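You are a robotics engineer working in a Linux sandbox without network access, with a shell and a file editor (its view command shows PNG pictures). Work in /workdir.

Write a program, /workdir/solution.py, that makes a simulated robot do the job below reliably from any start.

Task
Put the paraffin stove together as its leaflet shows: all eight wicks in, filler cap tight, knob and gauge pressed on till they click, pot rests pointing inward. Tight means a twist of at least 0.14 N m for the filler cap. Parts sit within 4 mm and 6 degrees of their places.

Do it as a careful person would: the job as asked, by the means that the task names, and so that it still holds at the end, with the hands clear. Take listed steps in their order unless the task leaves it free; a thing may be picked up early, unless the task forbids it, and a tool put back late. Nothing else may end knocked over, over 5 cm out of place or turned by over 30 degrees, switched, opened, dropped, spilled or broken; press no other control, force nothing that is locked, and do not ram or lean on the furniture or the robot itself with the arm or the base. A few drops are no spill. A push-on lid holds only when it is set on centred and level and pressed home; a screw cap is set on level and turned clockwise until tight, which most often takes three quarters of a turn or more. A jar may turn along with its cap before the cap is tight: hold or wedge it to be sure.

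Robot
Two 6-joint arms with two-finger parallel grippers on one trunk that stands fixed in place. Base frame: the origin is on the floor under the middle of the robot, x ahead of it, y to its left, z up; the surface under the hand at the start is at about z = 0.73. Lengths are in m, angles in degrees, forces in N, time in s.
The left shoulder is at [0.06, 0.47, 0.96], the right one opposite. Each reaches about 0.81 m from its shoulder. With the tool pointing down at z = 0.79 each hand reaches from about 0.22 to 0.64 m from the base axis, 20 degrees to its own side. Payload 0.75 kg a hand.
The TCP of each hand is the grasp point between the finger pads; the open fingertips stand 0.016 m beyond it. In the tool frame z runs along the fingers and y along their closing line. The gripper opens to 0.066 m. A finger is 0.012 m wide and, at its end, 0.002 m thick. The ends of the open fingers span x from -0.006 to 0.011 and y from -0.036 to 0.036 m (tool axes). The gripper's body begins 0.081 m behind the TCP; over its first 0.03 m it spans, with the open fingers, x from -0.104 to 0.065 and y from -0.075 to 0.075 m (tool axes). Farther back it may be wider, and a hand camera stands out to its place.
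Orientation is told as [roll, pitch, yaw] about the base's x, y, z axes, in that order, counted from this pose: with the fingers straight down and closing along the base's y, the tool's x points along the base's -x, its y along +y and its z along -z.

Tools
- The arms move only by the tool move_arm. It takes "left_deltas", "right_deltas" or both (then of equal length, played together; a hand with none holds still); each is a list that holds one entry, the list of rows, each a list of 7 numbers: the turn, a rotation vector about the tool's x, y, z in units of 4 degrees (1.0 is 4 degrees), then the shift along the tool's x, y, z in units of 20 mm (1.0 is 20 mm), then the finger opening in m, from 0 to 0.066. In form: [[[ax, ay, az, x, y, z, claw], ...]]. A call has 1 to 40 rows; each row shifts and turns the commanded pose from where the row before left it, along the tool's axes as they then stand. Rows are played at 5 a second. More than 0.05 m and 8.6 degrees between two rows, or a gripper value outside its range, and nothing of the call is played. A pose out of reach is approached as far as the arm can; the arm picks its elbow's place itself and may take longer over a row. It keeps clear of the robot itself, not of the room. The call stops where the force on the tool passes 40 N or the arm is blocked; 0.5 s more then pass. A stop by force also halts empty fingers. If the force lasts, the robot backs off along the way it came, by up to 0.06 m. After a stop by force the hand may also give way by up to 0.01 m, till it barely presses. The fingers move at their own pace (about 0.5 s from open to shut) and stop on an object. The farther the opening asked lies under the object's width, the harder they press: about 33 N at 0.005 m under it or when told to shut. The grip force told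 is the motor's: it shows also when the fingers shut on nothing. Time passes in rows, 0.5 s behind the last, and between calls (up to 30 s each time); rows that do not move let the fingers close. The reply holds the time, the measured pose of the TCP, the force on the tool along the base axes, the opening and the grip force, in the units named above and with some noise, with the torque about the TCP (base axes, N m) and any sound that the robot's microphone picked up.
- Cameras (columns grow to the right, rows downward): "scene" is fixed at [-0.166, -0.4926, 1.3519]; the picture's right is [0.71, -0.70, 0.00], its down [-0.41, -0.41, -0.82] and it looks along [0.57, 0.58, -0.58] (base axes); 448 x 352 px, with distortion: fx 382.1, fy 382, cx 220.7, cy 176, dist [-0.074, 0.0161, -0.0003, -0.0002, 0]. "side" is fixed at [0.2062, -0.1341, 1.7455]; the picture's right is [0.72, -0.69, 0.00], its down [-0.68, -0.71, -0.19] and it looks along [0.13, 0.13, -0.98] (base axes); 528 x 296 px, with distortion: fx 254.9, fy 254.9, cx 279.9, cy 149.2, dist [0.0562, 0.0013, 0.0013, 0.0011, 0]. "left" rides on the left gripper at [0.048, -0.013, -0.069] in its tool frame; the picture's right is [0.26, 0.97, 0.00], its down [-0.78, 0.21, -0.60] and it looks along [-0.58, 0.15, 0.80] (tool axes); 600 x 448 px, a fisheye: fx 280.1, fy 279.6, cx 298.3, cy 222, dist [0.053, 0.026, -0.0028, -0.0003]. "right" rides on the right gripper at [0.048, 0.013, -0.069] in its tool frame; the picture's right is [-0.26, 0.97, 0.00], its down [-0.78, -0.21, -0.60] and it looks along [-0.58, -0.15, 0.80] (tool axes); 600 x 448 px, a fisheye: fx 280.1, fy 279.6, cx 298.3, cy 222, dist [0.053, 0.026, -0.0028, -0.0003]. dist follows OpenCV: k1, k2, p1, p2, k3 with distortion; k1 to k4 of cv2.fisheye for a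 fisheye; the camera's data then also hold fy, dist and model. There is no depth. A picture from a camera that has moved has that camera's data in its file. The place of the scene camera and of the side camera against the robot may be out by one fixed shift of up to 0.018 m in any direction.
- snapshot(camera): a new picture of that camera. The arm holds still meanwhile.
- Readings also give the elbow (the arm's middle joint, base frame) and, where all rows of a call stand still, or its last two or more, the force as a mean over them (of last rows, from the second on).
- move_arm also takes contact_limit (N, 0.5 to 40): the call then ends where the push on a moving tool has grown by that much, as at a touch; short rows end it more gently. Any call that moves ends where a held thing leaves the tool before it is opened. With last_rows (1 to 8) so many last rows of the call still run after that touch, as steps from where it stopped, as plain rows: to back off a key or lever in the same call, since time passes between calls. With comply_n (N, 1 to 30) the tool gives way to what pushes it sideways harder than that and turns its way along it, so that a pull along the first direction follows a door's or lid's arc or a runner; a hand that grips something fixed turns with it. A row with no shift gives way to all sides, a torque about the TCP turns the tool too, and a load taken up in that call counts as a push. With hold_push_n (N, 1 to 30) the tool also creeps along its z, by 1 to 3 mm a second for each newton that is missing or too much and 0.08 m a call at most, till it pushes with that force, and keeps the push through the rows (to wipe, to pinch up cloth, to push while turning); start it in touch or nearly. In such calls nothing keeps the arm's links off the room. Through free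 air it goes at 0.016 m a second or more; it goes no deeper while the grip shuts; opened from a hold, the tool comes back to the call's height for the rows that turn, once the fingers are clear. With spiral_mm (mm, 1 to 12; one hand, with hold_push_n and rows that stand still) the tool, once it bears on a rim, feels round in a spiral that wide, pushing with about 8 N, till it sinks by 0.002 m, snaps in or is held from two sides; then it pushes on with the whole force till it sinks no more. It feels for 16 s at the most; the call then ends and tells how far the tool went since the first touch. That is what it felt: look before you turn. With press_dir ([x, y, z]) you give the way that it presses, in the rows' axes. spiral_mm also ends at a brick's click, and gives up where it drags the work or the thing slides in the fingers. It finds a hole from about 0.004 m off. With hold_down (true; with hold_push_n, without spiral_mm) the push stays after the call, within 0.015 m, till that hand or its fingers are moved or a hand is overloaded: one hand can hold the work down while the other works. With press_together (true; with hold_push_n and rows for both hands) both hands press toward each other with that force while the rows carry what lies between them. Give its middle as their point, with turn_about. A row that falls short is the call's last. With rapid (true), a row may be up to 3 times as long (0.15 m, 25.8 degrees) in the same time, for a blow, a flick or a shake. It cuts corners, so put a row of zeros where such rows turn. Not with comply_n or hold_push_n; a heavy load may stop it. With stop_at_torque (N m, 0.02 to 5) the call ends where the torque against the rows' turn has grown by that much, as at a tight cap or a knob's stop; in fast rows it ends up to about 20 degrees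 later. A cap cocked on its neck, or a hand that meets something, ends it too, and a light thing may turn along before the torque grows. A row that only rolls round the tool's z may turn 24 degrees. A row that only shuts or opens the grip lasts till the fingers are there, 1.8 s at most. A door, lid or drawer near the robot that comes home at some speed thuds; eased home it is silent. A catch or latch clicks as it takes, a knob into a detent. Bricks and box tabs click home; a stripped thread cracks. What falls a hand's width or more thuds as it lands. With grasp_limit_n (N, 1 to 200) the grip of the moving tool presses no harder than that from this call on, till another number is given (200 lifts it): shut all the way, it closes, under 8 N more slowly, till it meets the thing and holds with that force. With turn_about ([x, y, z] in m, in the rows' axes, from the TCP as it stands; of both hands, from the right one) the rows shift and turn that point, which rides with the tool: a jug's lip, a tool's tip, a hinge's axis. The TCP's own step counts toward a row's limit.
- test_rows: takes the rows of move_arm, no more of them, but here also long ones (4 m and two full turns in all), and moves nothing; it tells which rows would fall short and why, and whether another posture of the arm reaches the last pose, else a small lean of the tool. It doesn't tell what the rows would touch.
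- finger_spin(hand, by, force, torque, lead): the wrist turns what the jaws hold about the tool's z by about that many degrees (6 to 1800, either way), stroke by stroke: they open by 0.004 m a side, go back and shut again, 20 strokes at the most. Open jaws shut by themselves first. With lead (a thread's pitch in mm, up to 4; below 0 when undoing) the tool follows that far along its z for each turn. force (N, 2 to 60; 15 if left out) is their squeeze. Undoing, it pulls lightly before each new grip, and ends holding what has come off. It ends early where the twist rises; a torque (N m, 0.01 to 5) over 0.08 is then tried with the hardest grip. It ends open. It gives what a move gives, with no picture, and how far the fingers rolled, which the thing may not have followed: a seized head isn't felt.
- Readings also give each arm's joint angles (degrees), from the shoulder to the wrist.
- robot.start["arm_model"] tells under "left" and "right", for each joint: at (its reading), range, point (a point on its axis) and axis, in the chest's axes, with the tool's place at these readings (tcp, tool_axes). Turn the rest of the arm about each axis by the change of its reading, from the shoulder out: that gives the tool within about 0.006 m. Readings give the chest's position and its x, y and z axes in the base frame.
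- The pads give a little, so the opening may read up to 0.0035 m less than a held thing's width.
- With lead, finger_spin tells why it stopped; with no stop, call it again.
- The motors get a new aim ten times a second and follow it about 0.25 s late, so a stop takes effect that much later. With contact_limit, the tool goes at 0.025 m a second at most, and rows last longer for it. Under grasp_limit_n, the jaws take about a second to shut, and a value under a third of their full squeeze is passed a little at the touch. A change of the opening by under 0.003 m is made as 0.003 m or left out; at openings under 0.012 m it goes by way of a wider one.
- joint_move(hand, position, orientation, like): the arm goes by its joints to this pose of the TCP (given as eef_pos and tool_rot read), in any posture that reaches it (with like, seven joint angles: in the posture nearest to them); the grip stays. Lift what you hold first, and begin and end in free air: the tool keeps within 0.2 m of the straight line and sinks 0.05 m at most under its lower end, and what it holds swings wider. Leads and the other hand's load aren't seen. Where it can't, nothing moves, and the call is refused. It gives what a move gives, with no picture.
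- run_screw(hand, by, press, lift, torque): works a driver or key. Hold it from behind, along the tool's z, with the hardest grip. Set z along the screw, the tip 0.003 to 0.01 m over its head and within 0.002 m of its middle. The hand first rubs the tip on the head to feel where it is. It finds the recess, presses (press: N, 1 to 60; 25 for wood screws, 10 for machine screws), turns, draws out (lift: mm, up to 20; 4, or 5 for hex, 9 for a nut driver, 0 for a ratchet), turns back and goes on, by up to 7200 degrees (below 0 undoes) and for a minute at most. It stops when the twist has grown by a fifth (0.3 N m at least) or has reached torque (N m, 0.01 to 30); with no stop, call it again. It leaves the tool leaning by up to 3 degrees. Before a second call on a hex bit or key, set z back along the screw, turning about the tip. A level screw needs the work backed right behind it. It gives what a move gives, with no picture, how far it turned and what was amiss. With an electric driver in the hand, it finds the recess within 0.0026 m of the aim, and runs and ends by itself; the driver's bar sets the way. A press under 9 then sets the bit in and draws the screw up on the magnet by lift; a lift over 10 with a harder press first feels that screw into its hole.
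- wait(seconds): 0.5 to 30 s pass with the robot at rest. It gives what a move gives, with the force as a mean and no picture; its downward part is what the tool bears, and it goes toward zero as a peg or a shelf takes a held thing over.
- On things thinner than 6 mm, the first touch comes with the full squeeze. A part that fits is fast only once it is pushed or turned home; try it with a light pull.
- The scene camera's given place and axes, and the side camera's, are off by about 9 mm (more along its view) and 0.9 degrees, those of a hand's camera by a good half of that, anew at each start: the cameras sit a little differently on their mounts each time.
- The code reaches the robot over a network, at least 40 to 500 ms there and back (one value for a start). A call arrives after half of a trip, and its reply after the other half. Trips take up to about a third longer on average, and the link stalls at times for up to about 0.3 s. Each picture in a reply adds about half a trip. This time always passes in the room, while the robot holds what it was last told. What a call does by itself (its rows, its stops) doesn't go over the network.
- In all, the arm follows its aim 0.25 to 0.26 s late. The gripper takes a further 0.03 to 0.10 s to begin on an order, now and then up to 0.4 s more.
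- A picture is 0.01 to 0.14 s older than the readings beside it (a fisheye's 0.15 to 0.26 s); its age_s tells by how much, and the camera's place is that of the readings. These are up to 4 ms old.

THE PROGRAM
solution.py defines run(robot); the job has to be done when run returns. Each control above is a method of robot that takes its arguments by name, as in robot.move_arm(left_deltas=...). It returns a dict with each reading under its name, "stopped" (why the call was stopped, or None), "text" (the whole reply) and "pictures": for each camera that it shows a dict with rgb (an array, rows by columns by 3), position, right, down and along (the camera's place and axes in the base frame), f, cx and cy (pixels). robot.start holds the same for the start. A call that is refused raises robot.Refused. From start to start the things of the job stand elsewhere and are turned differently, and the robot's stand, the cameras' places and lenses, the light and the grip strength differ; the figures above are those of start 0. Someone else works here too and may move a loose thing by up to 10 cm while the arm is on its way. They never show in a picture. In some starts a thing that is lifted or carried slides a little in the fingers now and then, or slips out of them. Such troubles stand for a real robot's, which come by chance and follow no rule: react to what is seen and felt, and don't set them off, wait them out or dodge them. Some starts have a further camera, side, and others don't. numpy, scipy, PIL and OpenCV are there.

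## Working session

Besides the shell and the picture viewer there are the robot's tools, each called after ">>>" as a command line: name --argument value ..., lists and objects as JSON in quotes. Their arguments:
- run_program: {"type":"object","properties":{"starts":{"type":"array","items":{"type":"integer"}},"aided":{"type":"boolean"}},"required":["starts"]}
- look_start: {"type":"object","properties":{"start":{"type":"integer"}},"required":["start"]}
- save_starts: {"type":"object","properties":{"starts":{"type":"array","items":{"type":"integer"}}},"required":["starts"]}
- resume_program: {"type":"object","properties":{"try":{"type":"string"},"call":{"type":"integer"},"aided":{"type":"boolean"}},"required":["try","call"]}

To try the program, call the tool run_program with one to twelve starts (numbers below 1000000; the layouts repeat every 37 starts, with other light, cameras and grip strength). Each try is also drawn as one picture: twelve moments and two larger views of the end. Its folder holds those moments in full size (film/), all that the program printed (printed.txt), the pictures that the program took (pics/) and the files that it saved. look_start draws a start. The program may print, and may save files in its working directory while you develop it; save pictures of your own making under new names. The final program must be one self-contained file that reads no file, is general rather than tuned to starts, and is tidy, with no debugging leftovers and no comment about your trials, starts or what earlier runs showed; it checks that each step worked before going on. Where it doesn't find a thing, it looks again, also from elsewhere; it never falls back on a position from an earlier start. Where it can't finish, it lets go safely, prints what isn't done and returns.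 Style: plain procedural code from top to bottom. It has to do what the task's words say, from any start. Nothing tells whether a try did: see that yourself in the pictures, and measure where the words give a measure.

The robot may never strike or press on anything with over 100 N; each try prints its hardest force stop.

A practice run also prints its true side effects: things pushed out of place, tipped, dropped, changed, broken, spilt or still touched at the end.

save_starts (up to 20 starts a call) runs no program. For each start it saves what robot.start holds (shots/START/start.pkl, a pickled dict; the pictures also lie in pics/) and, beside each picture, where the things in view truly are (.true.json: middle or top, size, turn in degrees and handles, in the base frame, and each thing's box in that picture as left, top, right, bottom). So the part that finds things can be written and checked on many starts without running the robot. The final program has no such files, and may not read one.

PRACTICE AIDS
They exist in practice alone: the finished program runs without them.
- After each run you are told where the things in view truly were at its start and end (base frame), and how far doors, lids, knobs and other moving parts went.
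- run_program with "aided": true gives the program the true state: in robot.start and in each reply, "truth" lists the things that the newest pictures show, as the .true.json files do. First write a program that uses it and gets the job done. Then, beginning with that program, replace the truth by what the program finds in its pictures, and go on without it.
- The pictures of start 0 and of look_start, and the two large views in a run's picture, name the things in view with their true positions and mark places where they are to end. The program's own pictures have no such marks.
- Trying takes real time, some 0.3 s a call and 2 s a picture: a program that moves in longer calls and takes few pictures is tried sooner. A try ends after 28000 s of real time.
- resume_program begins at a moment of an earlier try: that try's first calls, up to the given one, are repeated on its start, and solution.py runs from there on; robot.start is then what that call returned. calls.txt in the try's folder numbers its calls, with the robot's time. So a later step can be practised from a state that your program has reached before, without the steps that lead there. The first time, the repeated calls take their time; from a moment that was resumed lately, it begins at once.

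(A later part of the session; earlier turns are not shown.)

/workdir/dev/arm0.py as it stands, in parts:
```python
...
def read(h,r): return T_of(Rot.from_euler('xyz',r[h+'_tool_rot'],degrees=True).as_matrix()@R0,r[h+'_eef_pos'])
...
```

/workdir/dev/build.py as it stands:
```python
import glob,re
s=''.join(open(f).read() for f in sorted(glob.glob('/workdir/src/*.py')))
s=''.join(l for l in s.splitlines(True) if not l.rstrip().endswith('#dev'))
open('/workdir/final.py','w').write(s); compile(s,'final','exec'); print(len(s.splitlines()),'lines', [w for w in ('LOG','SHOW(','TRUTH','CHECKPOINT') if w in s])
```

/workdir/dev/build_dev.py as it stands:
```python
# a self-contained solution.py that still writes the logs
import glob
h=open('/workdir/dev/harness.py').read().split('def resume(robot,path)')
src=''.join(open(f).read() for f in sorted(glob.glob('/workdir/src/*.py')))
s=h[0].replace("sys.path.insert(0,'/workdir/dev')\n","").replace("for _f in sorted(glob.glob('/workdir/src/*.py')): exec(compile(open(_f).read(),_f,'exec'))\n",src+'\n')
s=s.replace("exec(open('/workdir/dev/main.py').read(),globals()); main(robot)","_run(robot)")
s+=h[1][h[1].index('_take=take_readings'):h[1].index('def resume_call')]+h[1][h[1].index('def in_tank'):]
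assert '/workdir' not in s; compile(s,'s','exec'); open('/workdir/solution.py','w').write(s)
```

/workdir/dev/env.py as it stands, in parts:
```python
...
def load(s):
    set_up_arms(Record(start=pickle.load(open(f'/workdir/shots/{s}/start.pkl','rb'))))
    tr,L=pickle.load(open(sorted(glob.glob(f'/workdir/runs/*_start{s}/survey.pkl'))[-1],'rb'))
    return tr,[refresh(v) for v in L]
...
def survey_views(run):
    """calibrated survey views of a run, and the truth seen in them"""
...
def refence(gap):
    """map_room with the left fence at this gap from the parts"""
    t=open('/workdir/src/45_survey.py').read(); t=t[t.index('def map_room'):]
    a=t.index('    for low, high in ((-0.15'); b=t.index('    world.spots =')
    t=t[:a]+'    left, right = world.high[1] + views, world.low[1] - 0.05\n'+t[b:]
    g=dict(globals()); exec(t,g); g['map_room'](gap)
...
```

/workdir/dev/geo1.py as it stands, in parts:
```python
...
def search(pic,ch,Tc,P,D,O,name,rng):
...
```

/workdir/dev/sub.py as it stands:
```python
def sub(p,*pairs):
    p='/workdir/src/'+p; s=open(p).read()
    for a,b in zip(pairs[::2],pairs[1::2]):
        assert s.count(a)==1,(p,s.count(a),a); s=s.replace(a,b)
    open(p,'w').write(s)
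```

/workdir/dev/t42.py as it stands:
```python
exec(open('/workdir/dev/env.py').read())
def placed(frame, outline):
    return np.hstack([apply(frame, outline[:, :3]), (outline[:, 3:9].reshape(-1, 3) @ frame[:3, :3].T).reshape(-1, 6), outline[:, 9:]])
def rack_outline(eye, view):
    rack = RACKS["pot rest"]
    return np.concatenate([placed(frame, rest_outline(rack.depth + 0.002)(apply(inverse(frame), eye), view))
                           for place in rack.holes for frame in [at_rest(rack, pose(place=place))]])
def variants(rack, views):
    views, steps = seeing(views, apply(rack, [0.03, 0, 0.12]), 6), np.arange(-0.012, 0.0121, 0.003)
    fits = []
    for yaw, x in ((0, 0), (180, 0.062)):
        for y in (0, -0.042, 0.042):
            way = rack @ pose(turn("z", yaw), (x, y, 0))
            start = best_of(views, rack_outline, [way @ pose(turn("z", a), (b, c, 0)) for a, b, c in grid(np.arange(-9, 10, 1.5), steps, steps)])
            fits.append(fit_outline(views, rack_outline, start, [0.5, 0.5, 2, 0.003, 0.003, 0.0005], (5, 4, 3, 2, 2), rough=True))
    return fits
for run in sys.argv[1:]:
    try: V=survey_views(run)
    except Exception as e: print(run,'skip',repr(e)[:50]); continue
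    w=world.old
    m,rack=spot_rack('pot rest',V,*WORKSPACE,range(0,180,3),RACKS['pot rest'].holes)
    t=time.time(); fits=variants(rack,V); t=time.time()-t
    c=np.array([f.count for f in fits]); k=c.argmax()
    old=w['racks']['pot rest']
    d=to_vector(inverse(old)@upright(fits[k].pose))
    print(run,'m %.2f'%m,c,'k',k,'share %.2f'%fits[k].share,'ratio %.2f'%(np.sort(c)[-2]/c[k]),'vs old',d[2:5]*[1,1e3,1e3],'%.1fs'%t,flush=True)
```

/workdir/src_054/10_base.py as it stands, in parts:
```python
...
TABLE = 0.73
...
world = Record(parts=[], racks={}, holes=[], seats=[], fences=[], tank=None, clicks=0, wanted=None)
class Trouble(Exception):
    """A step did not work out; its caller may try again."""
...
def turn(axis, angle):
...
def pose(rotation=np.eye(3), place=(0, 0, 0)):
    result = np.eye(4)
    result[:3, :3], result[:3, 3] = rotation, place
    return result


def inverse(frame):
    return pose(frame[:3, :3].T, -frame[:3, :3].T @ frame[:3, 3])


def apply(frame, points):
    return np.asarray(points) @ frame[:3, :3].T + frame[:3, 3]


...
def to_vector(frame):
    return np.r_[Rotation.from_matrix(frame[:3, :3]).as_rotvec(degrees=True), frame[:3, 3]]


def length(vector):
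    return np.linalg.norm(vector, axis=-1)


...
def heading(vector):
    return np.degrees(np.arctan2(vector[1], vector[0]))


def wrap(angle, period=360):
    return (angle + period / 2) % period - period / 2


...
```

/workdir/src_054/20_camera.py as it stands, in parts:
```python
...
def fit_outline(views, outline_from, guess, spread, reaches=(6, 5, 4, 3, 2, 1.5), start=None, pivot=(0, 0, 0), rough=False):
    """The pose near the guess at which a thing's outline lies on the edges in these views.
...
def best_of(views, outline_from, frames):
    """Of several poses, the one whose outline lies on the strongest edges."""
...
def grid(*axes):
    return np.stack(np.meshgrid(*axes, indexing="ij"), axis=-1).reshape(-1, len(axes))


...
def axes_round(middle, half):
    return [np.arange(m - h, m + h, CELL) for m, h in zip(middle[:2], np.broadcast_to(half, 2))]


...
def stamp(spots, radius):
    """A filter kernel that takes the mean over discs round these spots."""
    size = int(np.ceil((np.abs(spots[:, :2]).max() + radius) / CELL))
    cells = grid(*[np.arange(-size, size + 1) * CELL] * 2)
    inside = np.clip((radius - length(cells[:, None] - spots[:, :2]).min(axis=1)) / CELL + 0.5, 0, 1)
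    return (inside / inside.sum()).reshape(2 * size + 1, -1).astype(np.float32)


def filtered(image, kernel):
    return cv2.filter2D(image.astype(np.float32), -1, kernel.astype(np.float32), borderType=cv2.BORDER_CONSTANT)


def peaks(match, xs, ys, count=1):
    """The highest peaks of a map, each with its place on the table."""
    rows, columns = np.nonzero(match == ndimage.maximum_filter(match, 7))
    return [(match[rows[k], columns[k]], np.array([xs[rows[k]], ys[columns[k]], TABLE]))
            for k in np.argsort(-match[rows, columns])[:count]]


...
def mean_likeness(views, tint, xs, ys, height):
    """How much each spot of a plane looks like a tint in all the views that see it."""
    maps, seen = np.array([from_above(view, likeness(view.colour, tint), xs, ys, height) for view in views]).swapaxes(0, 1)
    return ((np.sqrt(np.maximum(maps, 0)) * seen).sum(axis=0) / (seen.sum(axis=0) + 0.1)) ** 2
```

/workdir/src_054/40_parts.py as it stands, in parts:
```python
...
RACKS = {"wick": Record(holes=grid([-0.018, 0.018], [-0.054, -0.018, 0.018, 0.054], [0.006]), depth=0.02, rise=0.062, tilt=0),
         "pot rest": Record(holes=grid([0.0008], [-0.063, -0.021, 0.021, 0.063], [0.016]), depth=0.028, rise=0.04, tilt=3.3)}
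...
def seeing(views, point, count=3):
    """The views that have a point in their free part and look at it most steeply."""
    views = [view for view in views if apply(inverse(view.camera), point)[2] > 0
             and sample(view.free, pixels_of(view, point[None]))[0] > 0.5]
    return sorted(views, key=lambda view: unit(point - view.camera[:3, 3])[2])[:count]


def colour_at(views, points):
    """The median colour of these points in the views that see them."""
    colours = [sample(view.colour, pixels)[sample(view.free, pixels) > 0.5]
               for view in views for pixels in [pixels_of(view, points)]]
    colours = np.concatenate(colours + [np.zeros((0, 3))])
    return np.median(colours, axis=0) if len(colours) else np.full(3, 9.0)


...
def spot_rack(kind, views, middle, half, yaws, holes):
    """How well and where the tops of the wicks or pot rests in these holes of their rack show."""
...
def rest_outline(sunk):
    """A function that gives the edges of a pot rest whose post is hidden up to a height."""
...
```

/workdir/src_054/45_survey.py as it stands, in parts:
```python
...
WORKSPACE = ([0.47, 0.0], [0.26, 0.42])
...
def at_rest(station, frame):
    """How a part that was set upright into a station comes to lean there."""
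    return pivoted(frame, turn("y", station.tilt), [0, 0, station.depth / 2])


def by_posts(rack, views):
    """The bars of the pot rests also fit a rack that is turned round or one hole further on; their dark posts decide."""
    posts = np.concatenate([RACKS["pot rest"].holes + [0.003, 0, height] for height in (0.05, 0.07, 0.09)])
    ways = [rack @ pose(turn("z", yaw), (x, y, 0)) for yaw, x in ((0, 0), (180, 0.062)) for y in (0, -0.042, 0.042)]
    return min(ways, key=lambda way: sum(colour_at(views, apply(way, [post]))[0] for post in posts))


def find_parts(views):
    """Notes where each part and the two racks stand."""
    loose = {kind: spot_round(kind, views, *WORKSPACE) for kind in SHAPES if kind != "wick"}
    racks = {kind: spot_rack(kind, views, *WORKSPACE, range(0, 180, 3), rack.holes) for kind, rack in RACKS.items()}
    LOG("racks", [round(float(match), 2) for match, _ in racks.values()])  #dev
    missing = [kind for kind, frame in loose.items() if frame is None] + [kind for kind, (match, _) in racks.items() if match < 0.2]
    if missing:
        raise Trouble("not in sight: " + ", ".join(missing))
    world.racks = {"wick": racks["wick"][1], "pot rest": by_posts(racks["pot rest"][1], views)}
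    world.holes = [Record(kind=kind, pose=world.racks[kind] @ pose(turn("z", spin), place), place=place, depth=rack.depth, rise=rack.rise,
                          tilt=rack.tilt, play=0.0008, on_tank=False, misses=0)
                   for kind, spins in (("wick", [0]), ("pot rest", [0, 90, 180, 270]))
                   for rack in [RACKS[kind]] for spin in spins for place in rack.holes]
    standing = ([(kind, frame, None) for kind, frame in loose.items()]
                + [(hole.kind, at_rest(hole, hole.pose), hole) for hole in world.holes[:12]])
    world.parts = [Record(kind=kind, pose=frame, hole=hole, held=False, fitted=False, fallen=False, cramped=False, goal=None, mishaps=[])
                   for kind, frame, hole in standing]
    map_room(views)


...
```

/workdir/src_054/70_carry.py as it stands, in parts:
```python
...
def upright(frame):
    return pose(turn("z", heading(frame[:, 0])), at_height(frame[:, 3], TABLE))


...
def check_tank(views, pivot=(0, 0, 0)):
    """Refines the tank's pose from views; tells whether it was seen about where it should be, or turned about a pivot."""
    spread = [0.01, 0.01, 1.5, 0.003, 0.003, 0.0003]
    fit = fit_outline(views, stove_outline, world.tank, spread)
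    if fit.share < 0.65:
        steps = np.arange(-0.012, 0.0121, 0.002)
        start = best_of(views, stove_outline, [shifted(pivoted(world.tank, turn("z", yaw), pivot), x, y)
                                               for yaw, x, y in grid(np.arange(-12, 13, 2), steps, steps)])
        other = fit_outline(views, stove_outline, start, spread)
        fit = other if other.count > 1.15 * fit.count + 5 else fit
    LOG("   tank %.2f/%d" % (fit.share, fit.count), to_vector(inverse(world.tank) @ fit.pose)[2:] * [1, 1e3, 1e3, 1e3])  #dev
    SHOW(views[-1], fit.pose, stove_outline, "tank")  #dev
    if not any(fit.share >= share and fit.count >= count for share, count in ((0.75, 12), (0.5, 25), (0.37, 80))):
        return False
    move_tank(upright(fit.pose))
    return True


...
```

```bash
cd /workdir && R=$(ls -d runs/054_* runs/050_* runs/052_start1[0-9][0-9] runs/048_* runs/045_* runs/044_start[34]? | awk -F/ '{print $2}'); N=$(echo $R | wc -w); echo $N; echo $R | tr ' ' '\n' | awk 'NR%2==0' | xargs python3 dev/t42.py > /tmp/a.txt 2>&1 & 
cd /workdir; R=$(ls -d runs/054_* runs/050_* runs/052_start1[0-9][0-9] runs/048_* runs/045_* runs/044_start[34]? | awk -F/ '{print $2}'); echo $R | tr ' ' '\n' | awk 'NR%2==1' | timeout 560 xargs python3 dev/t42.py > /tmp/b.txt 2>&1; wait; cat /tmp/a.txt /tmp/b.txt | sort
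```

```text
62
044_start37 m 0.63 [1839 1455 1483 1215  990  974] k 0 share 0.71 ratio 0.81 vs old [ 0.38  3.29 -1.  ] 12.6s
044_start38 m 0.64 [1916 1598 1448 1117  947  876] k 0 share 0.72 ratio 0.83 vs old [-1.3   2.17  1.18] 12.6s
044_start39 m 0.49 [1703 1250 1389  787  652  751] k 0 share 0.62 ratio 0.82 vs old [-1.28  2.78 -1.45] 12.5s
044_start40 m 0.62 [1545 1306 1211 1026  805  641] k 0 share 0.75 ratio 0.85 vs old [-0.32 -0.04 -0.15] 11.5s
044_start41 m 0.67 [2184 1778 1708 1272 1047 1024] k 0 share 0.80 ratio 0.81 vs old [-1.36  3.84  0.36] 12.4s
044_start42 m 0.64 [2011 1841 1481 1213 1022  898] k 0 share 0.74 ratio 0.92 vs old [-2.12  0.86  0.62] 12.4s
044_start43 m 0.74 [1779 1565 1287 1197 1055  896] k 0 share 0.73 ratio 0.88 vs old [-2.3   1.16 -0.13] 12.4s
044_start44 m 0.57 [1715 1390 1336 1014  814  808] k 0 share 0.70 ratio 0.81 vs old [-2.76  0.15 -0.44] 12.3s
045_start45 m 0.58 [1961 1795 1434 1239 1125  963] k 0 share 0.80 ratio 0.92 vs old [-1.44  2.79  1.15] 11.6s
045_start46 m 0.65 [2041 1618 1619 1289 1036  920] k 0 share 0.70 ratio 0.79 vs old [-1.82  3.05 -0.14] 12.2s
045_start47 m 0.42 [1940 1642 1510 1164 1032  930] k 0 share 0.78 ratio 0.85 vs old [-0.6   0.61 -0.73] 12.7s
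045_start48 m 0.65 [2094 1741 1584 1383 1162 1054] k 0 share 0.70 ratio 0.83 vs old [-0.75  1.42 -0.35] 12.7s
045_start49 m 0.64 [2132 1806 1638 1299 1017  952] k 0 share 0.77 ratio 0.85 vs old [-0.29  3.12 -1.05] 12.9s
045_start50 m 0.57 [1946 1772 1449 1078 1055  819] k 0 share 0.72 ratio 0.91 vs old [0.08 1.22 0.61] 12.4s
045_start51 m 0.70 [1688 1365 1317 1152  907  860] k 0 share 0.64 ratio 0.81 vs old [-1.04  1.62  0.78] 13.0s
045_start52 m 0.69 [1992 1650 1575 1194  972  904] k 0 share 0.70 ratio 0.83 vs old [0.1  3.63 0.81] 12.9s
045_start53 m 0.65 [1672 1461 1327  957  892  808] k 0 share 0.70 ratio 0.87 vs old [-0.01  2.88 -0.93] 12.5s
045_start54 m 0.63 [2068 1662 1571 1301 1107 1040] k 0 share 0.70 ratio 0.80 vs old [ 0.21  1.4  -0.98] 12.1s
045_start55 m 0.29 [1758 1464 1370 1132  930  783] k 0 share 0.71 ratio 0.83 vs old [-2.99 -2.69  0.98] 12.9s
045_start76 m 0.52 [1673 1321 1416  802  718  735] k 0 share 0.60 ratio 0.85 vs old [-1.05  4.13 -1.32] 12.9s
048_start56 m 0.71 [2065 1715 1577 1341 1132 1056] k 0 share 0.74 ratio 0.83 vs old [-1.21  1.31 -0.51] 12.9s
048_start57 m 0.54 [1917 1649 1484 1177 1039  929] k 0 share 0.75 ratio 0.86 vs old [-0.62  1.15  0.67] 12.7s
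048_start58 m 0.59 [1803 1331 1411 1082  737  816] k 0 share 0.80 ratio 0.78 vs old [ 0.77  0.42 -0.62] 12.4s
048_start59 m 0.63 [1988 1487 1646 1110  957 1012] k 0 share 0.66 ratio 0.83 vs old [-1.77  0.96  0.17] 12.7s
048_start60 m 0.64 [1688 1465 1319 1069  910  733] k 0 share 0.68 ratio 0.87 vs old [ 0.12 -0.61 -0.63] 12.1s
048_start61 m 0.62 [1580 1335 1136 1034  790  719] k 0 share 0.65 ratio 0.84 vs old [-1.51  0.91  0.93] 12.3s
048_start62 m 0.49 [2052 1706 1550 1182  974  940] k 0 share 0.77 ratio 0.83 vs old [-0.37  1.55  0.19] 12.7s
048_start63 m 0.39 [1725 1305 1465 1134  900  574] k 0 share 0.62 ratio 0.85 vs old [-0.76  0.67 -0.82] 12.7s
048_start64 m 0.59 [2060 1726 1629 1205 1066  965] k 0 share 0.74 ratio 0.84 vs old [-0.94  0.91  0.8 ] 13.3s
048_start65 m 0.68 [1815 1496 1429 1112  958  840] k 0 share 0.67 ratio 0.82 vs old [ 0.94  1.47 -0.63] 12.7s
048_start66 m 0.63 [2144 1735 1709 1289 1047 1008] k 0 share 0.72 ratio 0.81 vs old [-2.21  0.95  0.27] 13.0s
048_start67 m 0.54 [1799 1464 1430 1036  779  849] k 0 share 0.65 ratio 0.81 vs old [-0.94  1.77  0.47] 13.2s
050_start68 m 0.63 [2002 1606 1594 1275 1026 1087] k 0 share 0.69 ratio 0.80 vs old [-0.46  2.   -0.83] 14.8s
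050_start69 m 0.69 [1986 1767 1408 1172 1043  880] k 0 share 0.80 ratio 0.89 vs old [-0.96  1.79  0.23] 13.6s
050_start70 m 0.63 [1857 1535 1481 1151 1049  984] k 0 share 0.63 ratio 0.83 vs old [-0.39  2.99 -0.91] 13.3s
050_start71 m 0.63 [2121 1716 1677 1277 1098 1024] k 0 share 0.70 ratio 0.81 vs old [-0.26  1.21 -0.13] 13.1s
050_start72 m 0.69 [1625 1342 1316  924  805  786] k 0 share 0.71 ratio 0.83 vs old [-0.77  2.69 -0.66] 15.4s
050_start73 m 0.67 [2020 1727 1520 1211 1040  978] k 0 share 0.74 ratio 0.85 vs old [ 0.06 -0.66 -0.74] 13.3s
050_start74 m 0.63 [1844 1460 1480 1207  981 1023] k 0 share 0.73 ratio 0.80 vs old [-2.61  1.87  0.83] 13.9s
050_start75 m 0.68 [1930 1542 1459 1140  951  908] k 0 share 0.70 ratio 0.80 vs old [-1.3   2.66 -0.1 ] 15.1s
050_start77 m 0.67 [1668 1454 1352 1121  993  852] k 0 share 0.75 ratio 0.87 vs old [-0.15  2.21 -0.96] 13.2s
050_start78 m 0.68 [1815 1496 1408 1035  847  783] k 0 share 0.68 ratio 0.82 vs old [-1.44  1.67  0.45] 13.4s
050_start79 m 0.64 [1646 1386 1205  881  750  697] k 0 share 0.64 ratio 0.84 vs old [-2.14  0.72  0.49] 14.2s
050_start80 m 0.69 [1537 1378 1180 1018  943  828] k 0 share 0.66 ratio 0.90 vs old [-2.29  1.18  1.  ] 13.5s
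052_start111 m 0.62 [1843 1490 1492 1244 1014 1008] k 0 share 0.74 ratio 0.81 vs old [ 0.32  2.33 -0.82] 12.1s
052_start113 m 0.55 [1797 1498 1383  988  861  838] k 0 share 0.65 ratio 0.83 vs old [-0.87  3.87 -2.34] 12.8s
052_start118 m 0.53 [1691 1533 1334  681  726  686] k 0 share 0.74 ratio 0.91 vs old [0.14 1.17 0.93] 13.3s
052_start124 m 0.57 [1976 1809 1465 1069 1128  779] k 0 share 0.72 ratio 0.92 vs old [0.09 1.14 1.32] 13.1s
052_start144 m 0.62 [1900 1560 1530 1250 1058 1077] k 0 share 0.64 ratio 0.82 vs old [-0.41  2.43 -0.81] 12.9s
052_start148 m 0.64 [1662 1308 1345 1073  810  901] k 0 share 0.67 ratio 0.81 vs old [ 0.4   1.1  -0.57] 13.2s
054_start81 m 0.56 [1946 1596 1553 1034  893  915] k 0 share 0.78 ratio 0.82 vs old [ 0.19  1.89 -0.31] 13.4s
054_start82 m 0.60 [1815 1603 1403 1144 1036  886] k 0 share 0.71 ratio 0.88 vs old [-1.55  2.95  0.53] 12.2s
054_start83 m 0.65 [2088 1677 1679 1301 1005 1058] k 0 share 0.73 ratio 0.80 vs old [ 1.28  1.35 -0.44] 13.2s
054_start84 m 0.45 [1761 1372 1418 1052  894  942] k 0 share 0.69 ratio 0.81 vs old [-0.43  0.92 -0.57] 13.2s
054_start85 m 0.70 [2248 1955 1684 1448 1253 1102] k 0 share 0.76 ratio 0.87 vs old [-0.76  3.07  0.26] 13.4s
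054_start86 m 0.64 [2076 1775 1581 1188  950  882] k 0 share 0.72 ratio 0.86 vs old [-0.36  0.42 -0.1 ] 13.2s
054_start87 m 0.58 [1860 1685 1369 1132 1035  858] k 0 share 0.72 ratio 0.91 vs old [0.1  2.1  0.67] 13.5s
054_start88 m 0.66 [1926 1599 1523 1312  946 1014] k 0 share 0.74 ratio 0.83 vs old [-1.05  1.5   1.34] 12.9s
054_start89 m 0.62 [2009 1578 1645 1215  938 1016] k 0 share 0.72 ratio 0.82 vs old [0.14 3.2  0.53] 13.2s
054_start90 m 0.67 [1839 1590 1434 1089  959  905] k 0 share 0.78 ratio 0.86 vs old [-0.06  2.64 -0.11] 12.5s
054_start92 m 0.29 [1637 1387 1280 1058  865  834] k 0 share 0.66 ratio 0.85 vs old [ -5.84  -4.02 -40.35] 13.0s
```

```bash
cd /workdir && cat > dev/t43.py <<'EOF'
exec(open('/workdir/dev/env.py').read())
for run in sys.argv[1:]:
    try: V=survey_views(run)
    except Exception as e: print(run,'skip',repr(e)[:50]); continue
    holes=RACKS['wick'].holes
    xs, ys = axes_round(WORKSPACE[0], np.add(WORKSPACE[1], 0.1))
    white = mean_likeness(V, "white", xs, ys, TABLE + 0.066)
    blanks = np.concatenate([holes + shift for shift in grid([-0.012, 0.012], [-0.012, 0.012], [0])])
    F=[]
    for yaw in range(0,180,3):
        axes = turn("z", yaw)
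        F+=[(m,p,yaw) for m,p in peaks(filtered(white, stamp(holes @ axes.T, 0.004)) - filtered(white, stamp(blanks @ axes.T, 0.004)), xs, ys,4)]
    F.sort(key=lambda f:-f[0]); b=F[0]
    s=next(f for f in F if length(f[1]-b[1])>0.012 or abs(wrap(f[2]-b[2],180))>15)
    print(run,'%.2f %.2f ratio %.2f'%(b[0],s[0],s[0]/b[0]),(s[1]-b[1])[:2]*1000,s[2]-b[2],flush=True)
EOF
R=$(ls -d runs/054_* runs/050_* runs/052_start1[0-9][0-9] runs/048_* runs/045_* runs/044_start[34]? | awk -F/ '{print $2}'); echo $R | tr ' ' '\n' | awk 'NR%2==0' | xargs python3 dev/t43.py > /tmp/a.txt 2>&1 & 
cd /workdir; R=$(ls -d runs/054_* runs/050_* runs/052_start1[0-9][0-9] runs/048_* runs/045_* runs/044_start[34]? | awk -F/ '{print $2}'); echo $R | tr ' ' '\n' | awk 'NR%2==1' | timeout 560 xargs python3 dev/t43.py > /tmp/b.txt 2>&1; wait; cat /tmp/a.txt /tmp/b.txt | sort -k5 -n -r | head -12;  cat /tmp/a.txt /tmp/b.txt | sort -k2 -n | head -5
```

```text
052_start144 0.66 0.54 ratio 0.82 [ 6. 36.] 0
054_start82 0.63 0.51 ratio 0.81 [-4. 36.] 0
050_start74 0.59 0.47 ratio 0.80 [14. 34.] 3
054_start81 0.54 0.42 ratio 0.79 [ 10. -34.] 0
052_start148 0.62 0.49 ratio 0.79 [-14. -34.] 0
050_start70 0.72 0.57 ratio 0.79 [ 4. 36.] 0
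048_start56 0.66 0.52 ratio 0.79 [-12.  34.] 0
045_start76 0.50 0.39 ratio 0.79 [ 0. 36.] 0
045_start52 0.62 0.49 ratio 0.79 [ 4. 36.] 0
044_start37 0.63 0.50 ratio 0.79 [14. 34.] 0
054_start84 0.65 0.51 ratio 0.78 [-12. -34.] 0
052_start124 0.62 0.48 ratio 0.78 [ 10. -34.] 0
045_start54 0.47 0.35 ratio 0.75 [10. 34.] 0
045_start76 0.50 0.39 ratio 0.79 [ 0. 36.] 0
044_start38 0.54 0.42 ratio 0.77 [-10.  36.] 0
050_start78 0.54 0.42 ratio 0.78 [-22.  30.] 0
054_start81 0.54 0.42 ratio 0.79 [ 10. -34.] 0
```

```bash
cd /workdir && cat > dev/t44.py <<'EOF'
import glob,re
rows=[]
for f in sorted(glob.glob('runs/04[4-9]*/log.txt')+glob.glob('runs/05*/log.txt')):
    L=open(f).read().split('\n')
    for i,l in enumerate(L):
        m=re.search(r'tank (\d\.\d\d)/(\d+) (\[.*\])',l)
        if m:
            s,c=float(m[1]),int(m[2])
            old=any(s>=a and c>=b for a,b in ((0.75,12),(0.5,25),(0.37,80)))
            new=c>=12 and s>=0.33+4.5/c
            if not old or not new: rows.append((old,new,f[5:-8],s,c,m[3]))
for r in sorted(rows,key=lambda r:(r[0],r[1],-r[3])):
    if r[4]>=12 and r[3]>0.2: print(*r)
EOF
python3 dev/t44.py | head -120
```

```text
False False 044_start39 0.41 51 [ 0.048 -0.328 -0.137  0.436]
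False False 044_start39 0.4 48 [ 0.597 -0.79   0.685  0.589]
False False 052_start1017 0.29 77 [ 1.3 -5.1 -2.5  0.1]
False False 052_start1017 0.28 60 [ -5.  -12.6   9.9   0.1]
False False 052_start1017 0.26 72 [-4.4 -2.3  4.1 -0.1]
False False 052_start1017 0.26 67 [-8.2 -8.7  9.   0.1]
False False 052_start1017 0.25 74 [-1.2 -5.5  2.5 -0.1]
False False 052_start1017 0.24 70 [-12.4  -2.9   9.1  -0.1]
False False 052_start1017 0.24 57 [-2.4 -2.6 -0.1  0. ]
False False 045_start53 0.22 35 [ 0.8  1.9 -0.   0.3]
False False 052_start1017 0.22 168 [ 5.8 14.2  1.8 -1. ]
False False 052_start1017 0.22 50 [-1.   1.3 -1.4 -0.1]
False False 053_start1017 0.22 146 [ 7.1 16.4 15.5 -0.3]
False False 052_start1017 0.21 179 [-3.   0.9  0.7 -0.6]
False False 052_start1017 0.21 154 [ 4.5 16.   1.6 -0.9]
False True 045_start46 0.71 20 [ 0.197 -0.76   0.997  0.093]
False True 050_start72 0.71 12 [0.  3.3 0.4 0. ]
False True 044_start37 0.55 24 [ 0.572  0.329  0.553 -0.313]
False True 048_start56 0.49 45 [-0.8  1.  -1.  -0.2]
False True 044_start39 0.48 57 [-0.5  1.3 -0.5  0.4]
False True 052_start124 0.48 77 [ 0.2 -0.3  0.1  1.5]
False True 054_start83 0.48 60 [-0.012  0.168 -0.119 -0.178]
False True 054_start83 0.48 63 [-0.139  0.378 -0.106 -0.323]
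False True 052_start113 0.47 51 [ 0.342 -0.914  0.839  0.368]
False True 044_start39 0.45 57 [ 1.1 -1.4  1.3  0.7]
False True 044_start39 0.45 55 [0.248 0.319 0.718 0.494]
False True 054_start83 0.45 65 [-0.5  4.  -1.1 -0.5]
False True 054_start89 0.45 74 [-0.3  2.1 -0.4 -0.2]
False True 054_start83 0.44 56 [ 1.4 -2.   1.9  0.1]
False True 054_start89 0.43 76 [ 1.2  2.4 -0.9 -0.1]
True False 051_start1006 0.37 84 [-0.8  0.4  2.  -0.6]
```

```bash
cd /workdir && cat > /tmp/e.py <<'EOF'
import sys; sys.path.insert(0,'/workdir/dev')
from sub import sub
sub('70_carry.py','''    if not any(fit.share >= share and fit.count >= count for share, count in ((0.75, 12), (0.5, 25), (0.37, 80))):
''','''    if fit.count < 12 or fit.share < 0.31 + 4 / fit.count:
''')
sub('45_survey.py','''def by_posts(rack, views):
    """The bars of the pot rests also fit a rack that is turned round or one hole further on; their dark posts decide."""
    posts = np.concatenate([RACKS["pot rest"].holes + [0.003, 0, height] for height in (0.05, 0.07, 0.09)])
    ways = [rack @ pose(turn("z", yaw), (x, y, 0)) for yaw, x in ((0, 0), (180, 0.062)) for y in (0, -0.042, 0.042)]
    return min(ways, key=lambda way: sum(colour_at(views, apply(way, [post]))[0] for post in posts))
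''','''def rack_outline(eye, view):
    """The edges of the pot rests as they lean in their rack, in its frame."""
    rack, edges = RACKS["pot rest"], []
    for frame in [at_rest(rack, pose(place=place)) for place in rack.holes]:
        outline = rest_outline(rack.depth + 0.002)(apply(inverse(frame), eye), view)
        edges.append(np.c_[apply(frame, outline[:, :3]), outline[:, 3:]])
    return np.concatenate(edges)


def fit_rack(rough, views):
    """The bars of the pot rests also suit a rack that is turned round or one hole further on; their whole outline decides."""
    views, steps, fits = seeing(views, apply(rough, [0.03, 0, 0.12]), 6), np.arange(-0.012, 0.0121, 0.003), []
    nudges = [pose(turn("z", yaw), (x, y, 0)) for yaw, x, y in grid(np.arange(-9, 10, 1.5), steps, steps)]
    for way in [rough @ pose(turn("z", yaw), (x, y, 0)) for yaw, x in ((0, 0), (180, 0.062)) for y in (0, -0.042, 0.042)]:
        start = best_of(views, rack_outline, [way @ nudge for nudge in nudges])
        fits.append(fit_outline(views, rack_outline, start, [0.5, 0.5, 2, 0.003, 0.003, 0.0005], (5, 4, 3, 2, 2), rough=True))
    best = max(fits, key=lambda fit: fit.share * fit.count)
    LOG("rack fits", ["%.2f/%d" % (fit.share, fit.count) for fit in fits])  #dev
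    if best.share < 0.48:
        raise Trouble("the pot rests are not made out in their rack")
    return upright(best.pose)
''','''by_posts(racks["pot rest"][1], views)''','''fit_rack(racks["pot rest"][1], views)''')
EOF
python3 /tmp/e.py && cat > dev/t45.py <<'EOF'
exec(open('/workdir/dev/env.py').read())
def LOG(*a): print('  ',*a) if 'fits' in a[0] else None
for run in sys.argv[1:]:
    V=survey_views(run); w=world.old
    m,rack=spot_rack('pot rest',V,*WORKSPACE,range(0,180,3),RACKS['pot rest'].holes)
    r=fit_rack(rack,V); print(run,r[:2,3],heading(r[:,0]),to_vector(inverse(w['racks']['pot rest'])@r)[2:5]*[1,1e3,1e3])
EOF
python3 dev/t45.py 054_start92 045_start55 044_start42 045_start45 052_start124 045_start76; grep -i "rack" runs/054_start92/texts.txt | head -5; python3 - <<'EOF'
import json,glob
for s in (18,5,8,13,2):
    for f in glob.glob('/workdir/shots/%d/pics/*scene*.true.json'%s):
        t=json.load(open(f))
        t=t if isinstance(t,list) else t.get('things',t)
        print(s,[ (x.get('name'),x.get('middle') or x.get('top'),x.get('turn')) for x in t if 'rack' in str(x.get('name')) or 'stand' in str(x.get('name'))])
EOF
```

```text
   rack fits ['0.66/1639', '0.54/1388', '0.57/1269', '0.40/1048', '0.31/824', '0.34/833']
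054_start92 [ 0.64 -0.18] 99.15785554970307 [ -5.84  -4.02 -40.32]
   rack fits ['0.71/1763', '0.57/1459', '0.61/1376', '0.43/1125', '0.35/912', '0.32/769']
045_start55 [ 0.64 -0.18] 99.00768183894887 [-2.99 -2.68  0.99]
   rack fits ['0.74/2007', '0.62/1829', '0.70/1473', '0.46/1225', '0.37/1030', '0.44/915']
044_start42 [ 0.52 -0.17] 66.88865847287833 [-2.11  0.9   0.64]
   rack fits ['0.81/1969', '0.68/1794', '0.74/1436', '0.47/1241', '0.40/1135', '0.44/951']
045_start45 [ 0.55 -0.24] 106.56027899996765 [-1.44  2.81  1.16]
   rack fits ['0.71/1967', '0.62/1813', '0.62/1463', '0.39/1092', '0.38/1112', '0.31/778']
052_start124 [ 0.54 -0.19] 81.10616391656481 [0.11 1.13 1.32]
   rack fits ['0.60/1646', '0.49/1308', '0.52/1418', '0.31/819', '0.29/735', '0.28/739']
045_start76 [ 0.58 -0.25] 91.95449653486698 [-1.05  4.18 -1.38]
18 []
5 []
8 []
13 []
2 []
```

```bash
cd /workdir && rm -rf src_055 && cp -r src src_055 && python3 dev/build.py && python3 dev/lint.py; python3 dev/build_dev.py && wc -l solution.py final.py && tail -5 solution.py; df -h /workdir | tail -1
```

```text
2297 lines []
unused def run
unused local tank_outline view
unused local outline_from view
unused local outline_from view
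unused attrs []
long lines []
no docstring []
  2389 solution.py
  2297 final.py
  4686 total
_take=take_readings; _states=open('states.pkl','wb')
def _state(): return dict(arms),{k:v for k,v in vars(world).items() if k not in('robot','views')}
def take_readings(reply):
    _take(reply); pickle.dump((_calls[0],*_state()),_states); _states.flush()
def in_tank(hand): return apply(inverse(world.tank),(tool_now(hand)@arms[hand].held)[:3,3])*1000
/dev/vda        252G   33G   49G  41% /
```

>>> run_program --starts '[93,94,95,96,97,98,99,106,107,108,109,129]'

```text
start 93: the simulator could not run this start; take another

start 94: the program ran to its end; ended at 2550 s after 1138 calls; force stops 0; side effects: none; picture: runs/055_start94/film.png
truly, at the start (base frame, m): stove tank middle [0.541, 0.054, 0.78], turned 89.0 degrees; stove wick middle [0.37, -0.093, 0.767], turned 5.0 degrees; stove wick middle [0.406, -0.09, 0.767], turned 5.0 degrees; stove wick middle [0.373, -0.129, 0.767], turned 5.0 degrees; stove wick middle [0.409, -0.126, 0.767], turned 5.0 degrees; stove wick middle [0.376, -0.165, 0.767], turned 5.0 degrees; stove wick middle [0.412, -0.162, 0.767], turned 5.0 degrees; stove wick middle [0.379, -0.201, 0.767], turned 5.0 degrees; stove wick middle [0.415, -0.198, 0.767], turned 5.0 degrees; inner sleeve middle [0.293, 0.289, 0.767], turned 168.0 degrees; outer sleeve middle [0.408, 0.242, 0.764], turned -65.0 degrees; heat shield middle [0.547, 0.258, 0.774], turned -2.0 degrees; flame spreader middle [0.284, 0.204, 0.743], turned -76.0 degrees; pot rest middle [0.51, -0.165, 0.819], turned -97.0 degrees; pot rest middle [0.552, -0.17, 0.819], turned -97.0 degrees; pot rest middle [0.593, -0.175, 0.819], turned -97.0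 degrees
truly, at the end (base frame, m): stove tank middle [0.378, 0.064, 0.78], turned 94.0 degrees; stove wick middle [0.41, 0.052, 0.817], turned 49.0 degrees; stove wick middle [0.362, 0.094, 0.817], turned -10.0 degrees; inner sleeve middle [0.378, 0.064, 0.859], turned 147.0 degrees; outer sleeve middle [0.377, 0.064, 0.856], turned -77.0 degrees; heat shield middle [0.378, 0.063, 0.866], turned -56.0 degrees; flame spreader middle [0.378, 0.064, 0.9], turned -175.0 degrees; pot rest middle [0.374, 0.124, 0.86], turned 95.0 degrees; pot rest middle [0.438, 0.067, 0.86], turned 4.0 degrees; pot rest middle [0.318, 0.059, 0.859], turned -176.0 degrees; pot rest middle [0.382, 0.003, 0.86], turned -86.0 degrees; filler cap middle [0.441, 0.136, 0.796], turned -77.0 degrees; wick knob middle [0.45, 0.0, 0.797], turned -66.0 degrees; fuel gauge middle [0.306, 0.127, 0.797], turned -128.0 degrees; cloves pot middle [0.32, 0.489, 0.758], turned -90.0 degrees; feed worm middle [0.315, -0.425, 0.75], turned -90.0 degrees
Trying again: the left arm was stopped: stopped in row 10 (left hand): the held thing left the tool; the commanded pose is now the measured one.
Trying again: the left arm was stopped: stopped in row 6 (left hand): the held thing left the tool; the commanded pose is now the measured one.
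Trying again: the left arm was stopped: stopped in row 6 (left hand): the held thing left the tool; the commanded pose is now the measured one.
The stove is put together.
calls 1138 clock 2550.0 cpu 171

start 95: the simulator could not run this start; take another

start 96: the program ran to its end; ended at 2401 s after 1167 calls; force stops 0; side effects: none; picture: runs/055_start96/film.png
truly, at the start (base frame, m): stove tank middle [0.567, 0.157, 0.78], turned 0.0 degrees; stove wick middle [0.399, -0.055, 0.767], turned -9.0 degrees; stove wick middle [0.435, -0.061, 0.767], turned -9.0 degrees; stove wick middle [0.393, -0.091, 0.767], turned -9.0 degrees; stove wick middle [0.429, -0.097, 0.767], turned -9.0 degrees; stove wick middle [0.387, -0.126, 0.767], turned -9.0 degrees; stove wick middle [0.423, -0.132, 0.767], turned -9.0 degrees; stove wick middle [0.382, -0.162, 0.767], turned -9.0 degrees; stove wick middle [0.417, -0.168, 0.767], turned -9.0 degrees; inner sleeve middle [0.288, 0.372, 0.767], turned -50.0 degrees; outer sleeve middle [0.431, 0.375, 0.764], turned -82.0 degrees; heat shield middle [0.564, 0.347, 0.774], turned -6.0 degrees; flame spreader middle [0.333, 0.122, 0.743], turned -110.0 degrees; pot rest middle [0.51, -0.07, 0.819], turned -104.0 degrees; pot rest middle [0.551, -0.08, 0.819], turned -104.0 degrees; pot rest middle [0.592, -0.089, 0.819], turned -104.0 degrees
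truly, at the end (base frame, m): stove tank middle [0.364, 0.107, 0.78], turned 15.0 degrees; stove wick middle [0.337, 0.087, 0.817], turned -31.0 degrees; stove wick middle [0.36, 0.073, 0.817], turned -3.0 degrees; stove wick middle [0.33, 0.111, 0.817], turned 31.0 degrees; stove wick middle [0.385, 0.08, 0.817], turned -43.0 degrees; stove wick middle [0.343, 0.133, 0.817], turned -24.0 degrees; stove wick middle [0.398, 0.103, 0.817], turned -42.0 degrees; stove wick middle [0.369, 0.141, 0.817], turned 39.0 degrees; stove wick middle [0.391, 0.127, 0.817], turned 44.0 degrees; inner sleeve middle [0.364, 0.108, 0.859], turned -65.0 degrees; outer sleeve middle [0.363, 0.108, 0.856], turned -113.0 degrees; heat shield middle [0.364, 0.108, 0.866], turned -38.0 degrees; flame spreader middle [0.364, 0.109, 0.9], turned -65.0 degrees; pot rest middle [0.348, 0.165, 0.859], turned 105.0 degrees; pot rest middle [0.423, 0.122, 0.86], turned 17.0 degrees; pot rest middle [0.306, 0.092, 0.86], turned -165.0 degrees
The stove is put together.
calls 1167 clock 2401.2 cpu 141

start 97: the program ran to its end; ended at 2578 s after 1177 calls; force stops 0; side effects: none; picture: runs/055_start97/film.png
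truly, at the start (base frame, m): stove tank middle [0.561, 0.004, 0.78], turned 175.0 degrees; stove wick middle [0.344, -0.091, 0.767], turned 0.0 degrees; stove wick middle [0.38, -0.091, 0.767], turned 0.0 degrees; stove wick middle [0.344, -0.127, 0.767], turned 0.0 degrees; stove wick middle [0.38, -0.127, 0.767], turned 0.0 degrees; stove wick middle [0.344, -0.163, 0.767], turned 0.0 degrees; stove wick middle [0.38, -0.163, 0.767], turned 0.0 degrees; stove wick middle [0.344, -0.199, 0.767], turned 0.0 degrees; stove wick middle [0.38, -0.199, 0.767], turned 0.0 degrees; inner sleeve middle [0.296, 0.288, 0.767], turned 104.0 degrees; outer sleeve middle [0.429, 0.214, 0.764], turned 119.0 degrees; heat shield middle [0.586, 0.206, 0.774], turned -175.0 degrees; flame spreader middle [0.306, 0.171, 0.743], turned -9.0 degrees; pot rest middle [0.456, -0.222, 0.819], turned -72.0 degrees; pot rest middle [0.496, -0.209, 0.819], turned -72.0 degrees; pot rest middle [0.535, -0.196, 0.819], turned -72.0 degrees
truly, at the end (base frame, m): stove tank middle [0.363, 0.056, 0.78], turned 177.0 degrees; stove wick middle [0.377, 0.086, 0.817], turned 73.0 degrees; inner sleeve middle [0.363, 0.056, 0.859], turned 86.0 degrees; outer sleeve middle [0.364, 0.056, 0.856], turned 101.0 degrees; heat shield middle [0.363, 0.056, 0.866], turned 136.0 degrees; flame spreader middle [0.363, 0.056, 0.9], turned -12.0 degrees; pot rest middle [0.424, 0.053, 0.86], turned -3.0 degrees; pot rest middle [0.366, 0.116, 0.859], turned 87.0 degrees; pot rest middle [0.303, 0.059, 0.86], turned 177.0 degrees; pot rest middle [0.36, -0.004, 0.859], turned -93.0 degrees; filler cap middle [0.299, 0.127, 0.796], turned -117.0 degrees; wick knob middle [0.434, 0.12, 0.797], turned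 -106.0 degrees; fuel gauge middle [0.292, -0.009, 0.797], turned 135.0 degrees; feed worm middle [0.315, -0.425, 0.75], turned -90.0 degrees; cloves pot middle [0.32, 0.489, 0.758], turned -90.0 degrees; grinding burr middle [0.315, -0.335, 0.737], turned -90.0 degrees
Trying again: the right arm does not reach along its way.
The stove is put together.
calls 1177 clock 2578.4 cpu 178

start 98: the simulator could not run this start; take another

start 99: the simulator could not run this start; take another

start 106: the program did not end by itself; ended at 107 s after 57 calls; force stops 0; side effects: none; picture: runs/055_start106/film.png
truly, at the start (base frame, m): stove tank middle [0.565, 0.006, 0.78], turned -6.0 degrees; stove wick middle [0.329, -0.126, 0.767], turned 3.0 degrees; stove wick middle [0.365, -0.124, 0.767], turned 3.0 degrees; stove wick middle [0.331, -0.162, 0.767], turned 3.0 degrees; stove wick middle [0.367, -0.16, 0.767], turned 3.0 degrees; stove wick middle [0.332, -0.198, 0.767], turned 3.0 degrees; stove wick middle [0.368, -0.196, 0.767], turned 3.0 degrees; stove wick middle [0.334, -0.234, 0.767], turned 3.0 degrees; stove wick middle [0.37, -0.232, 0.767], turned 3.0 degrees; inner sleeve middle [0.299, 0.263, 0.767], turned 97.0 degrees; outer sleeve middle [0.402, 0.227, 0.764], turned 80.0 degrees; heat shield middle [0.573, 0.208, 0.774], turned -1.0 degrees; flame spreader middle [0.397, 0.077, 0.743], turned 12.0 degrees; pot rest middle [0.44, -0.178, 0.819], turned -103.0 degrees; pot rest middle [0.481, -0.187, 0.819], turned -103.0 degrees; pot rest middle [0.522, -0.197, 0.819], turned -103.0 degrees
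truly, at the end (base frame, m): stove tank middle [0.565, 0.006, 0.78], turned -6.0 degrees; stove wick middle [0.329, -0.126, 0.767], turned 3.0 degrees; stove wick middle [0.365, -0.124, 0.767], turned 3.0 degrees; stove wick middle [0.331, -0.162, 0.767], turned 3.0 degrees; stove wick middle [0.367, -0.16, 0.767], turned 3.0 degrees; stove wick middle [0.332, -0.198, 0.767], turned 3.0 degrees; stove wick middle [0.368, -0.196, 0.767], turned 3.0 degrees; stove wick middle [0.334, -0.234, 0.767], turned 3.0 degrees; stove wick middle [0.37, -0.232, 0.767], turned 3.0 degrees; inner sleeve middle [0.299, 0.263, 0.767], turned 97.0 degrees; outer sleeve middle [0.402, 0.227, 0.764], turned 80.0 degrees; heat shield middle [0.573, 0.208, 0.774], turned -1.0 degrees; flame spreader middle [0.397, 0.077, 0.743], turned 12.0 degrees; pot rest middle [0.44, -0.178, 0.819], turned -103.0 degrees; pot rest middle [0.481, -0.187, 0.819], turned -103.0 degrees; pot rest middle [0.522, -0.197, 0.819], turned -103.0 degrees

start 107: the program ran to its end; ended at 2410 s after 1089 calls; force stops 0; side effects: none; picture: runs/055_start107/film.png
truly, at the start (base frame, m): stove tank middle [0.618, 0.186, 0.78], turned 96.0 degrees; stove wick middle [0.408, 0.006, 0.767], turned -8.0 degrees; stove wick middle [0.443, 0.001, 0.767], turned -8.0 degrees; stove wick middle [0.403, -0.029, 0.767], turned -8.0 degrees; stove wick middle [0.438, -0.035, 0.767], turned -8.0 degrees; stove wick middle [0.398, -0.065, 0.767], turned -8.0 degrees; stove wick middle [0.433, -0.07, 0.767], turned -8.0 degrees; stove wick middle [0.392, -0.101, 0.767], turned -8.0 degrees; stove wick middle [0.428, -0.106, 0.767], turned -8.0 degrees; inner sleeve middle [0.32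, 0.412, 0.767], turned 152.0 degrees; outer sleeve middle [0.439, 0.398, 0.764], turned 39.0 degrees; heat shield middle [0.637, 0.386, 0.774], turned -5.0 degrees; flame spreader middle [0.435, 0.199, 0.743], turned -47.0 degrees; pot rest middle [0.506, -0.064, 0.819], turned -91.0 degrees; pot rest middle [0.548, -0.064, 0.819], turned -91.0 degrees; pot rest middle [0.59, -0.064, 0.819], turned -91.0 degrees
truly, at the end (base frame, m): stove tank middle [0.388, 0.16, 0.78], turned 103.0 degrees; stove wick middle [0.421, 0.155, 0.817], turned -3.0 degrees; inner sleeve middle [0.388, 0.161, 0.859], turned 122.0 degrees; outer sleeve middle [0.389, 0.159, 0.856], turned 9.0 degrees; heat shield middle [0.388, 0.161, 0.866], turned -82.0 degrees; flame spreader middle [0.388, 0.161, 0.9], turned -62.0 degrees; pot rest middle [0.375, 0.219, 0.859], turned 103.0 degrees; pot rest middle [0.447, 0.174, 0.86], turned 13.0 degrees; pot rest middle [0.33, 0.146, 0.859], turned -167.0 degrees; pot rest middle [0.401, 0.101, 0.86], turned -77.0 degrees; filler cap middle [0.439, 0.242, 0.796], turned 166.0 degrees; wick knob middle [0.47, 0.11, 0.797], turned -31.0 degrees; fuel gauge middle [0.306, 0.211, 0.797], turned 53.0 degrees; mill bridge middle [0.35, -0.425, 0.736], turned -90.0 degrees; feed worm middle [0.365, -0.275, 0.75], turned -90.0 degrees; grinding plate middle [0.435, -0.425, 0.736], turned -90.0 degrees
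The stove is put together.
calls 1089 clock 2409.5 cpu 157

start 108: the simulator could not run this start; take another

start 109: the simulator could not run this start; take another

start 129: the program ran to its end; ended at 2514 s after 1117 calls; force stops 0; side effects: none; picture: runs/055_start129/film.png
truly, at the start (base frame, m): stove tank middle [0.588, 0.062, 0.78], turned 93.0 degrees; stove wick middle [0.404, -0.05, 0.767], turned -11.0 degrees; stove wick middle [0.44, -0.056, 0.767], turned -11.0 degrees; stove wick middle [0.397, -0.085, 0.767], turned -11.0 degrees; stove wick middle [0.433, -0.092, 0.767], turned -11.0 degrees; stove wick middle [0.391, -0.12, 0.767], turned -11.0 degrees; stove wick middle [0.426, -0.127, 0.767], turned -11.0 degrees; stove wick middle [0.384, -0.156, 0.767], turned -11.0 degrees; stove wick middle [0.419, -0.162, 0.767], turned -11.0 degrees; inner sleeve middle [0.327, 0.134, 0.767], turned 20.0 degrees; outer sleeve middle [0.496, 0.249, 0.764], turned -7.0 degrees; heat shield middle [0.661, 0.266, 0.774], turned 27.0 degrees; flame spreader middle [0.372, 0.264, 0.743], turned -8.0 degrees; pot rest middle [0.574, -0.163, 0.819], turned -81.0 degrees; pot rest middle [0.615, -0.156, 0.819], turned -81.0 degrees; pot rest middle [0.657, -0.15, 0.819], turned -81.0 degrees
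truly, at the end (base frame, m): stove tank middle [0.398, 0.101, 0.78], turned 97.0 degrees; stove wick middle [0.431, 0.092, 0.817], turned -61.0 degrees; inner sleeve middle [0.397, 0.101, 0.859], turned 11.0 degrees; outer sleeve middle [0.398, 0.1, 0.856], turned -30.0 degrees; heat shield middle [0.399, 0.101, 0.866], turned 50.0 degrees; flame spreader middle [0.398, 0.101, 0.9], turned -29.0 degrees; pot rest middle [0.391, 0.161, 0.86], turned 97.0 degrees; pot rest middle [0.338, 0.094, 0.859], turned -173.0 degrees; pot rest middle [0.458, 0.109, 0.86], turned 7.0 degrees; pot rest middle [0.405, 0.041, 0.86], turned -83.0 degrees; filler cap middle [0.457, 0.177, 0.796], turned 63.0 degrees; wick knob middle [0.474, 0.042, 0.797], turned -35.0 degrees; fuel gauge middle [0.322, 0.16, 0.797], turned 141.0 degrees; feed worm middle [0.365, -0.375, 0.75], turned -90.0 degrees; cloves pot middle [0.37, 0.539, 0.758], turned -90.0 degrees; grinding burr middle [0.365, -0.285, 0.737], turned -90.0 degrees
The stove is put together.
calls 1117 clock 2514.2 cpu 138
```

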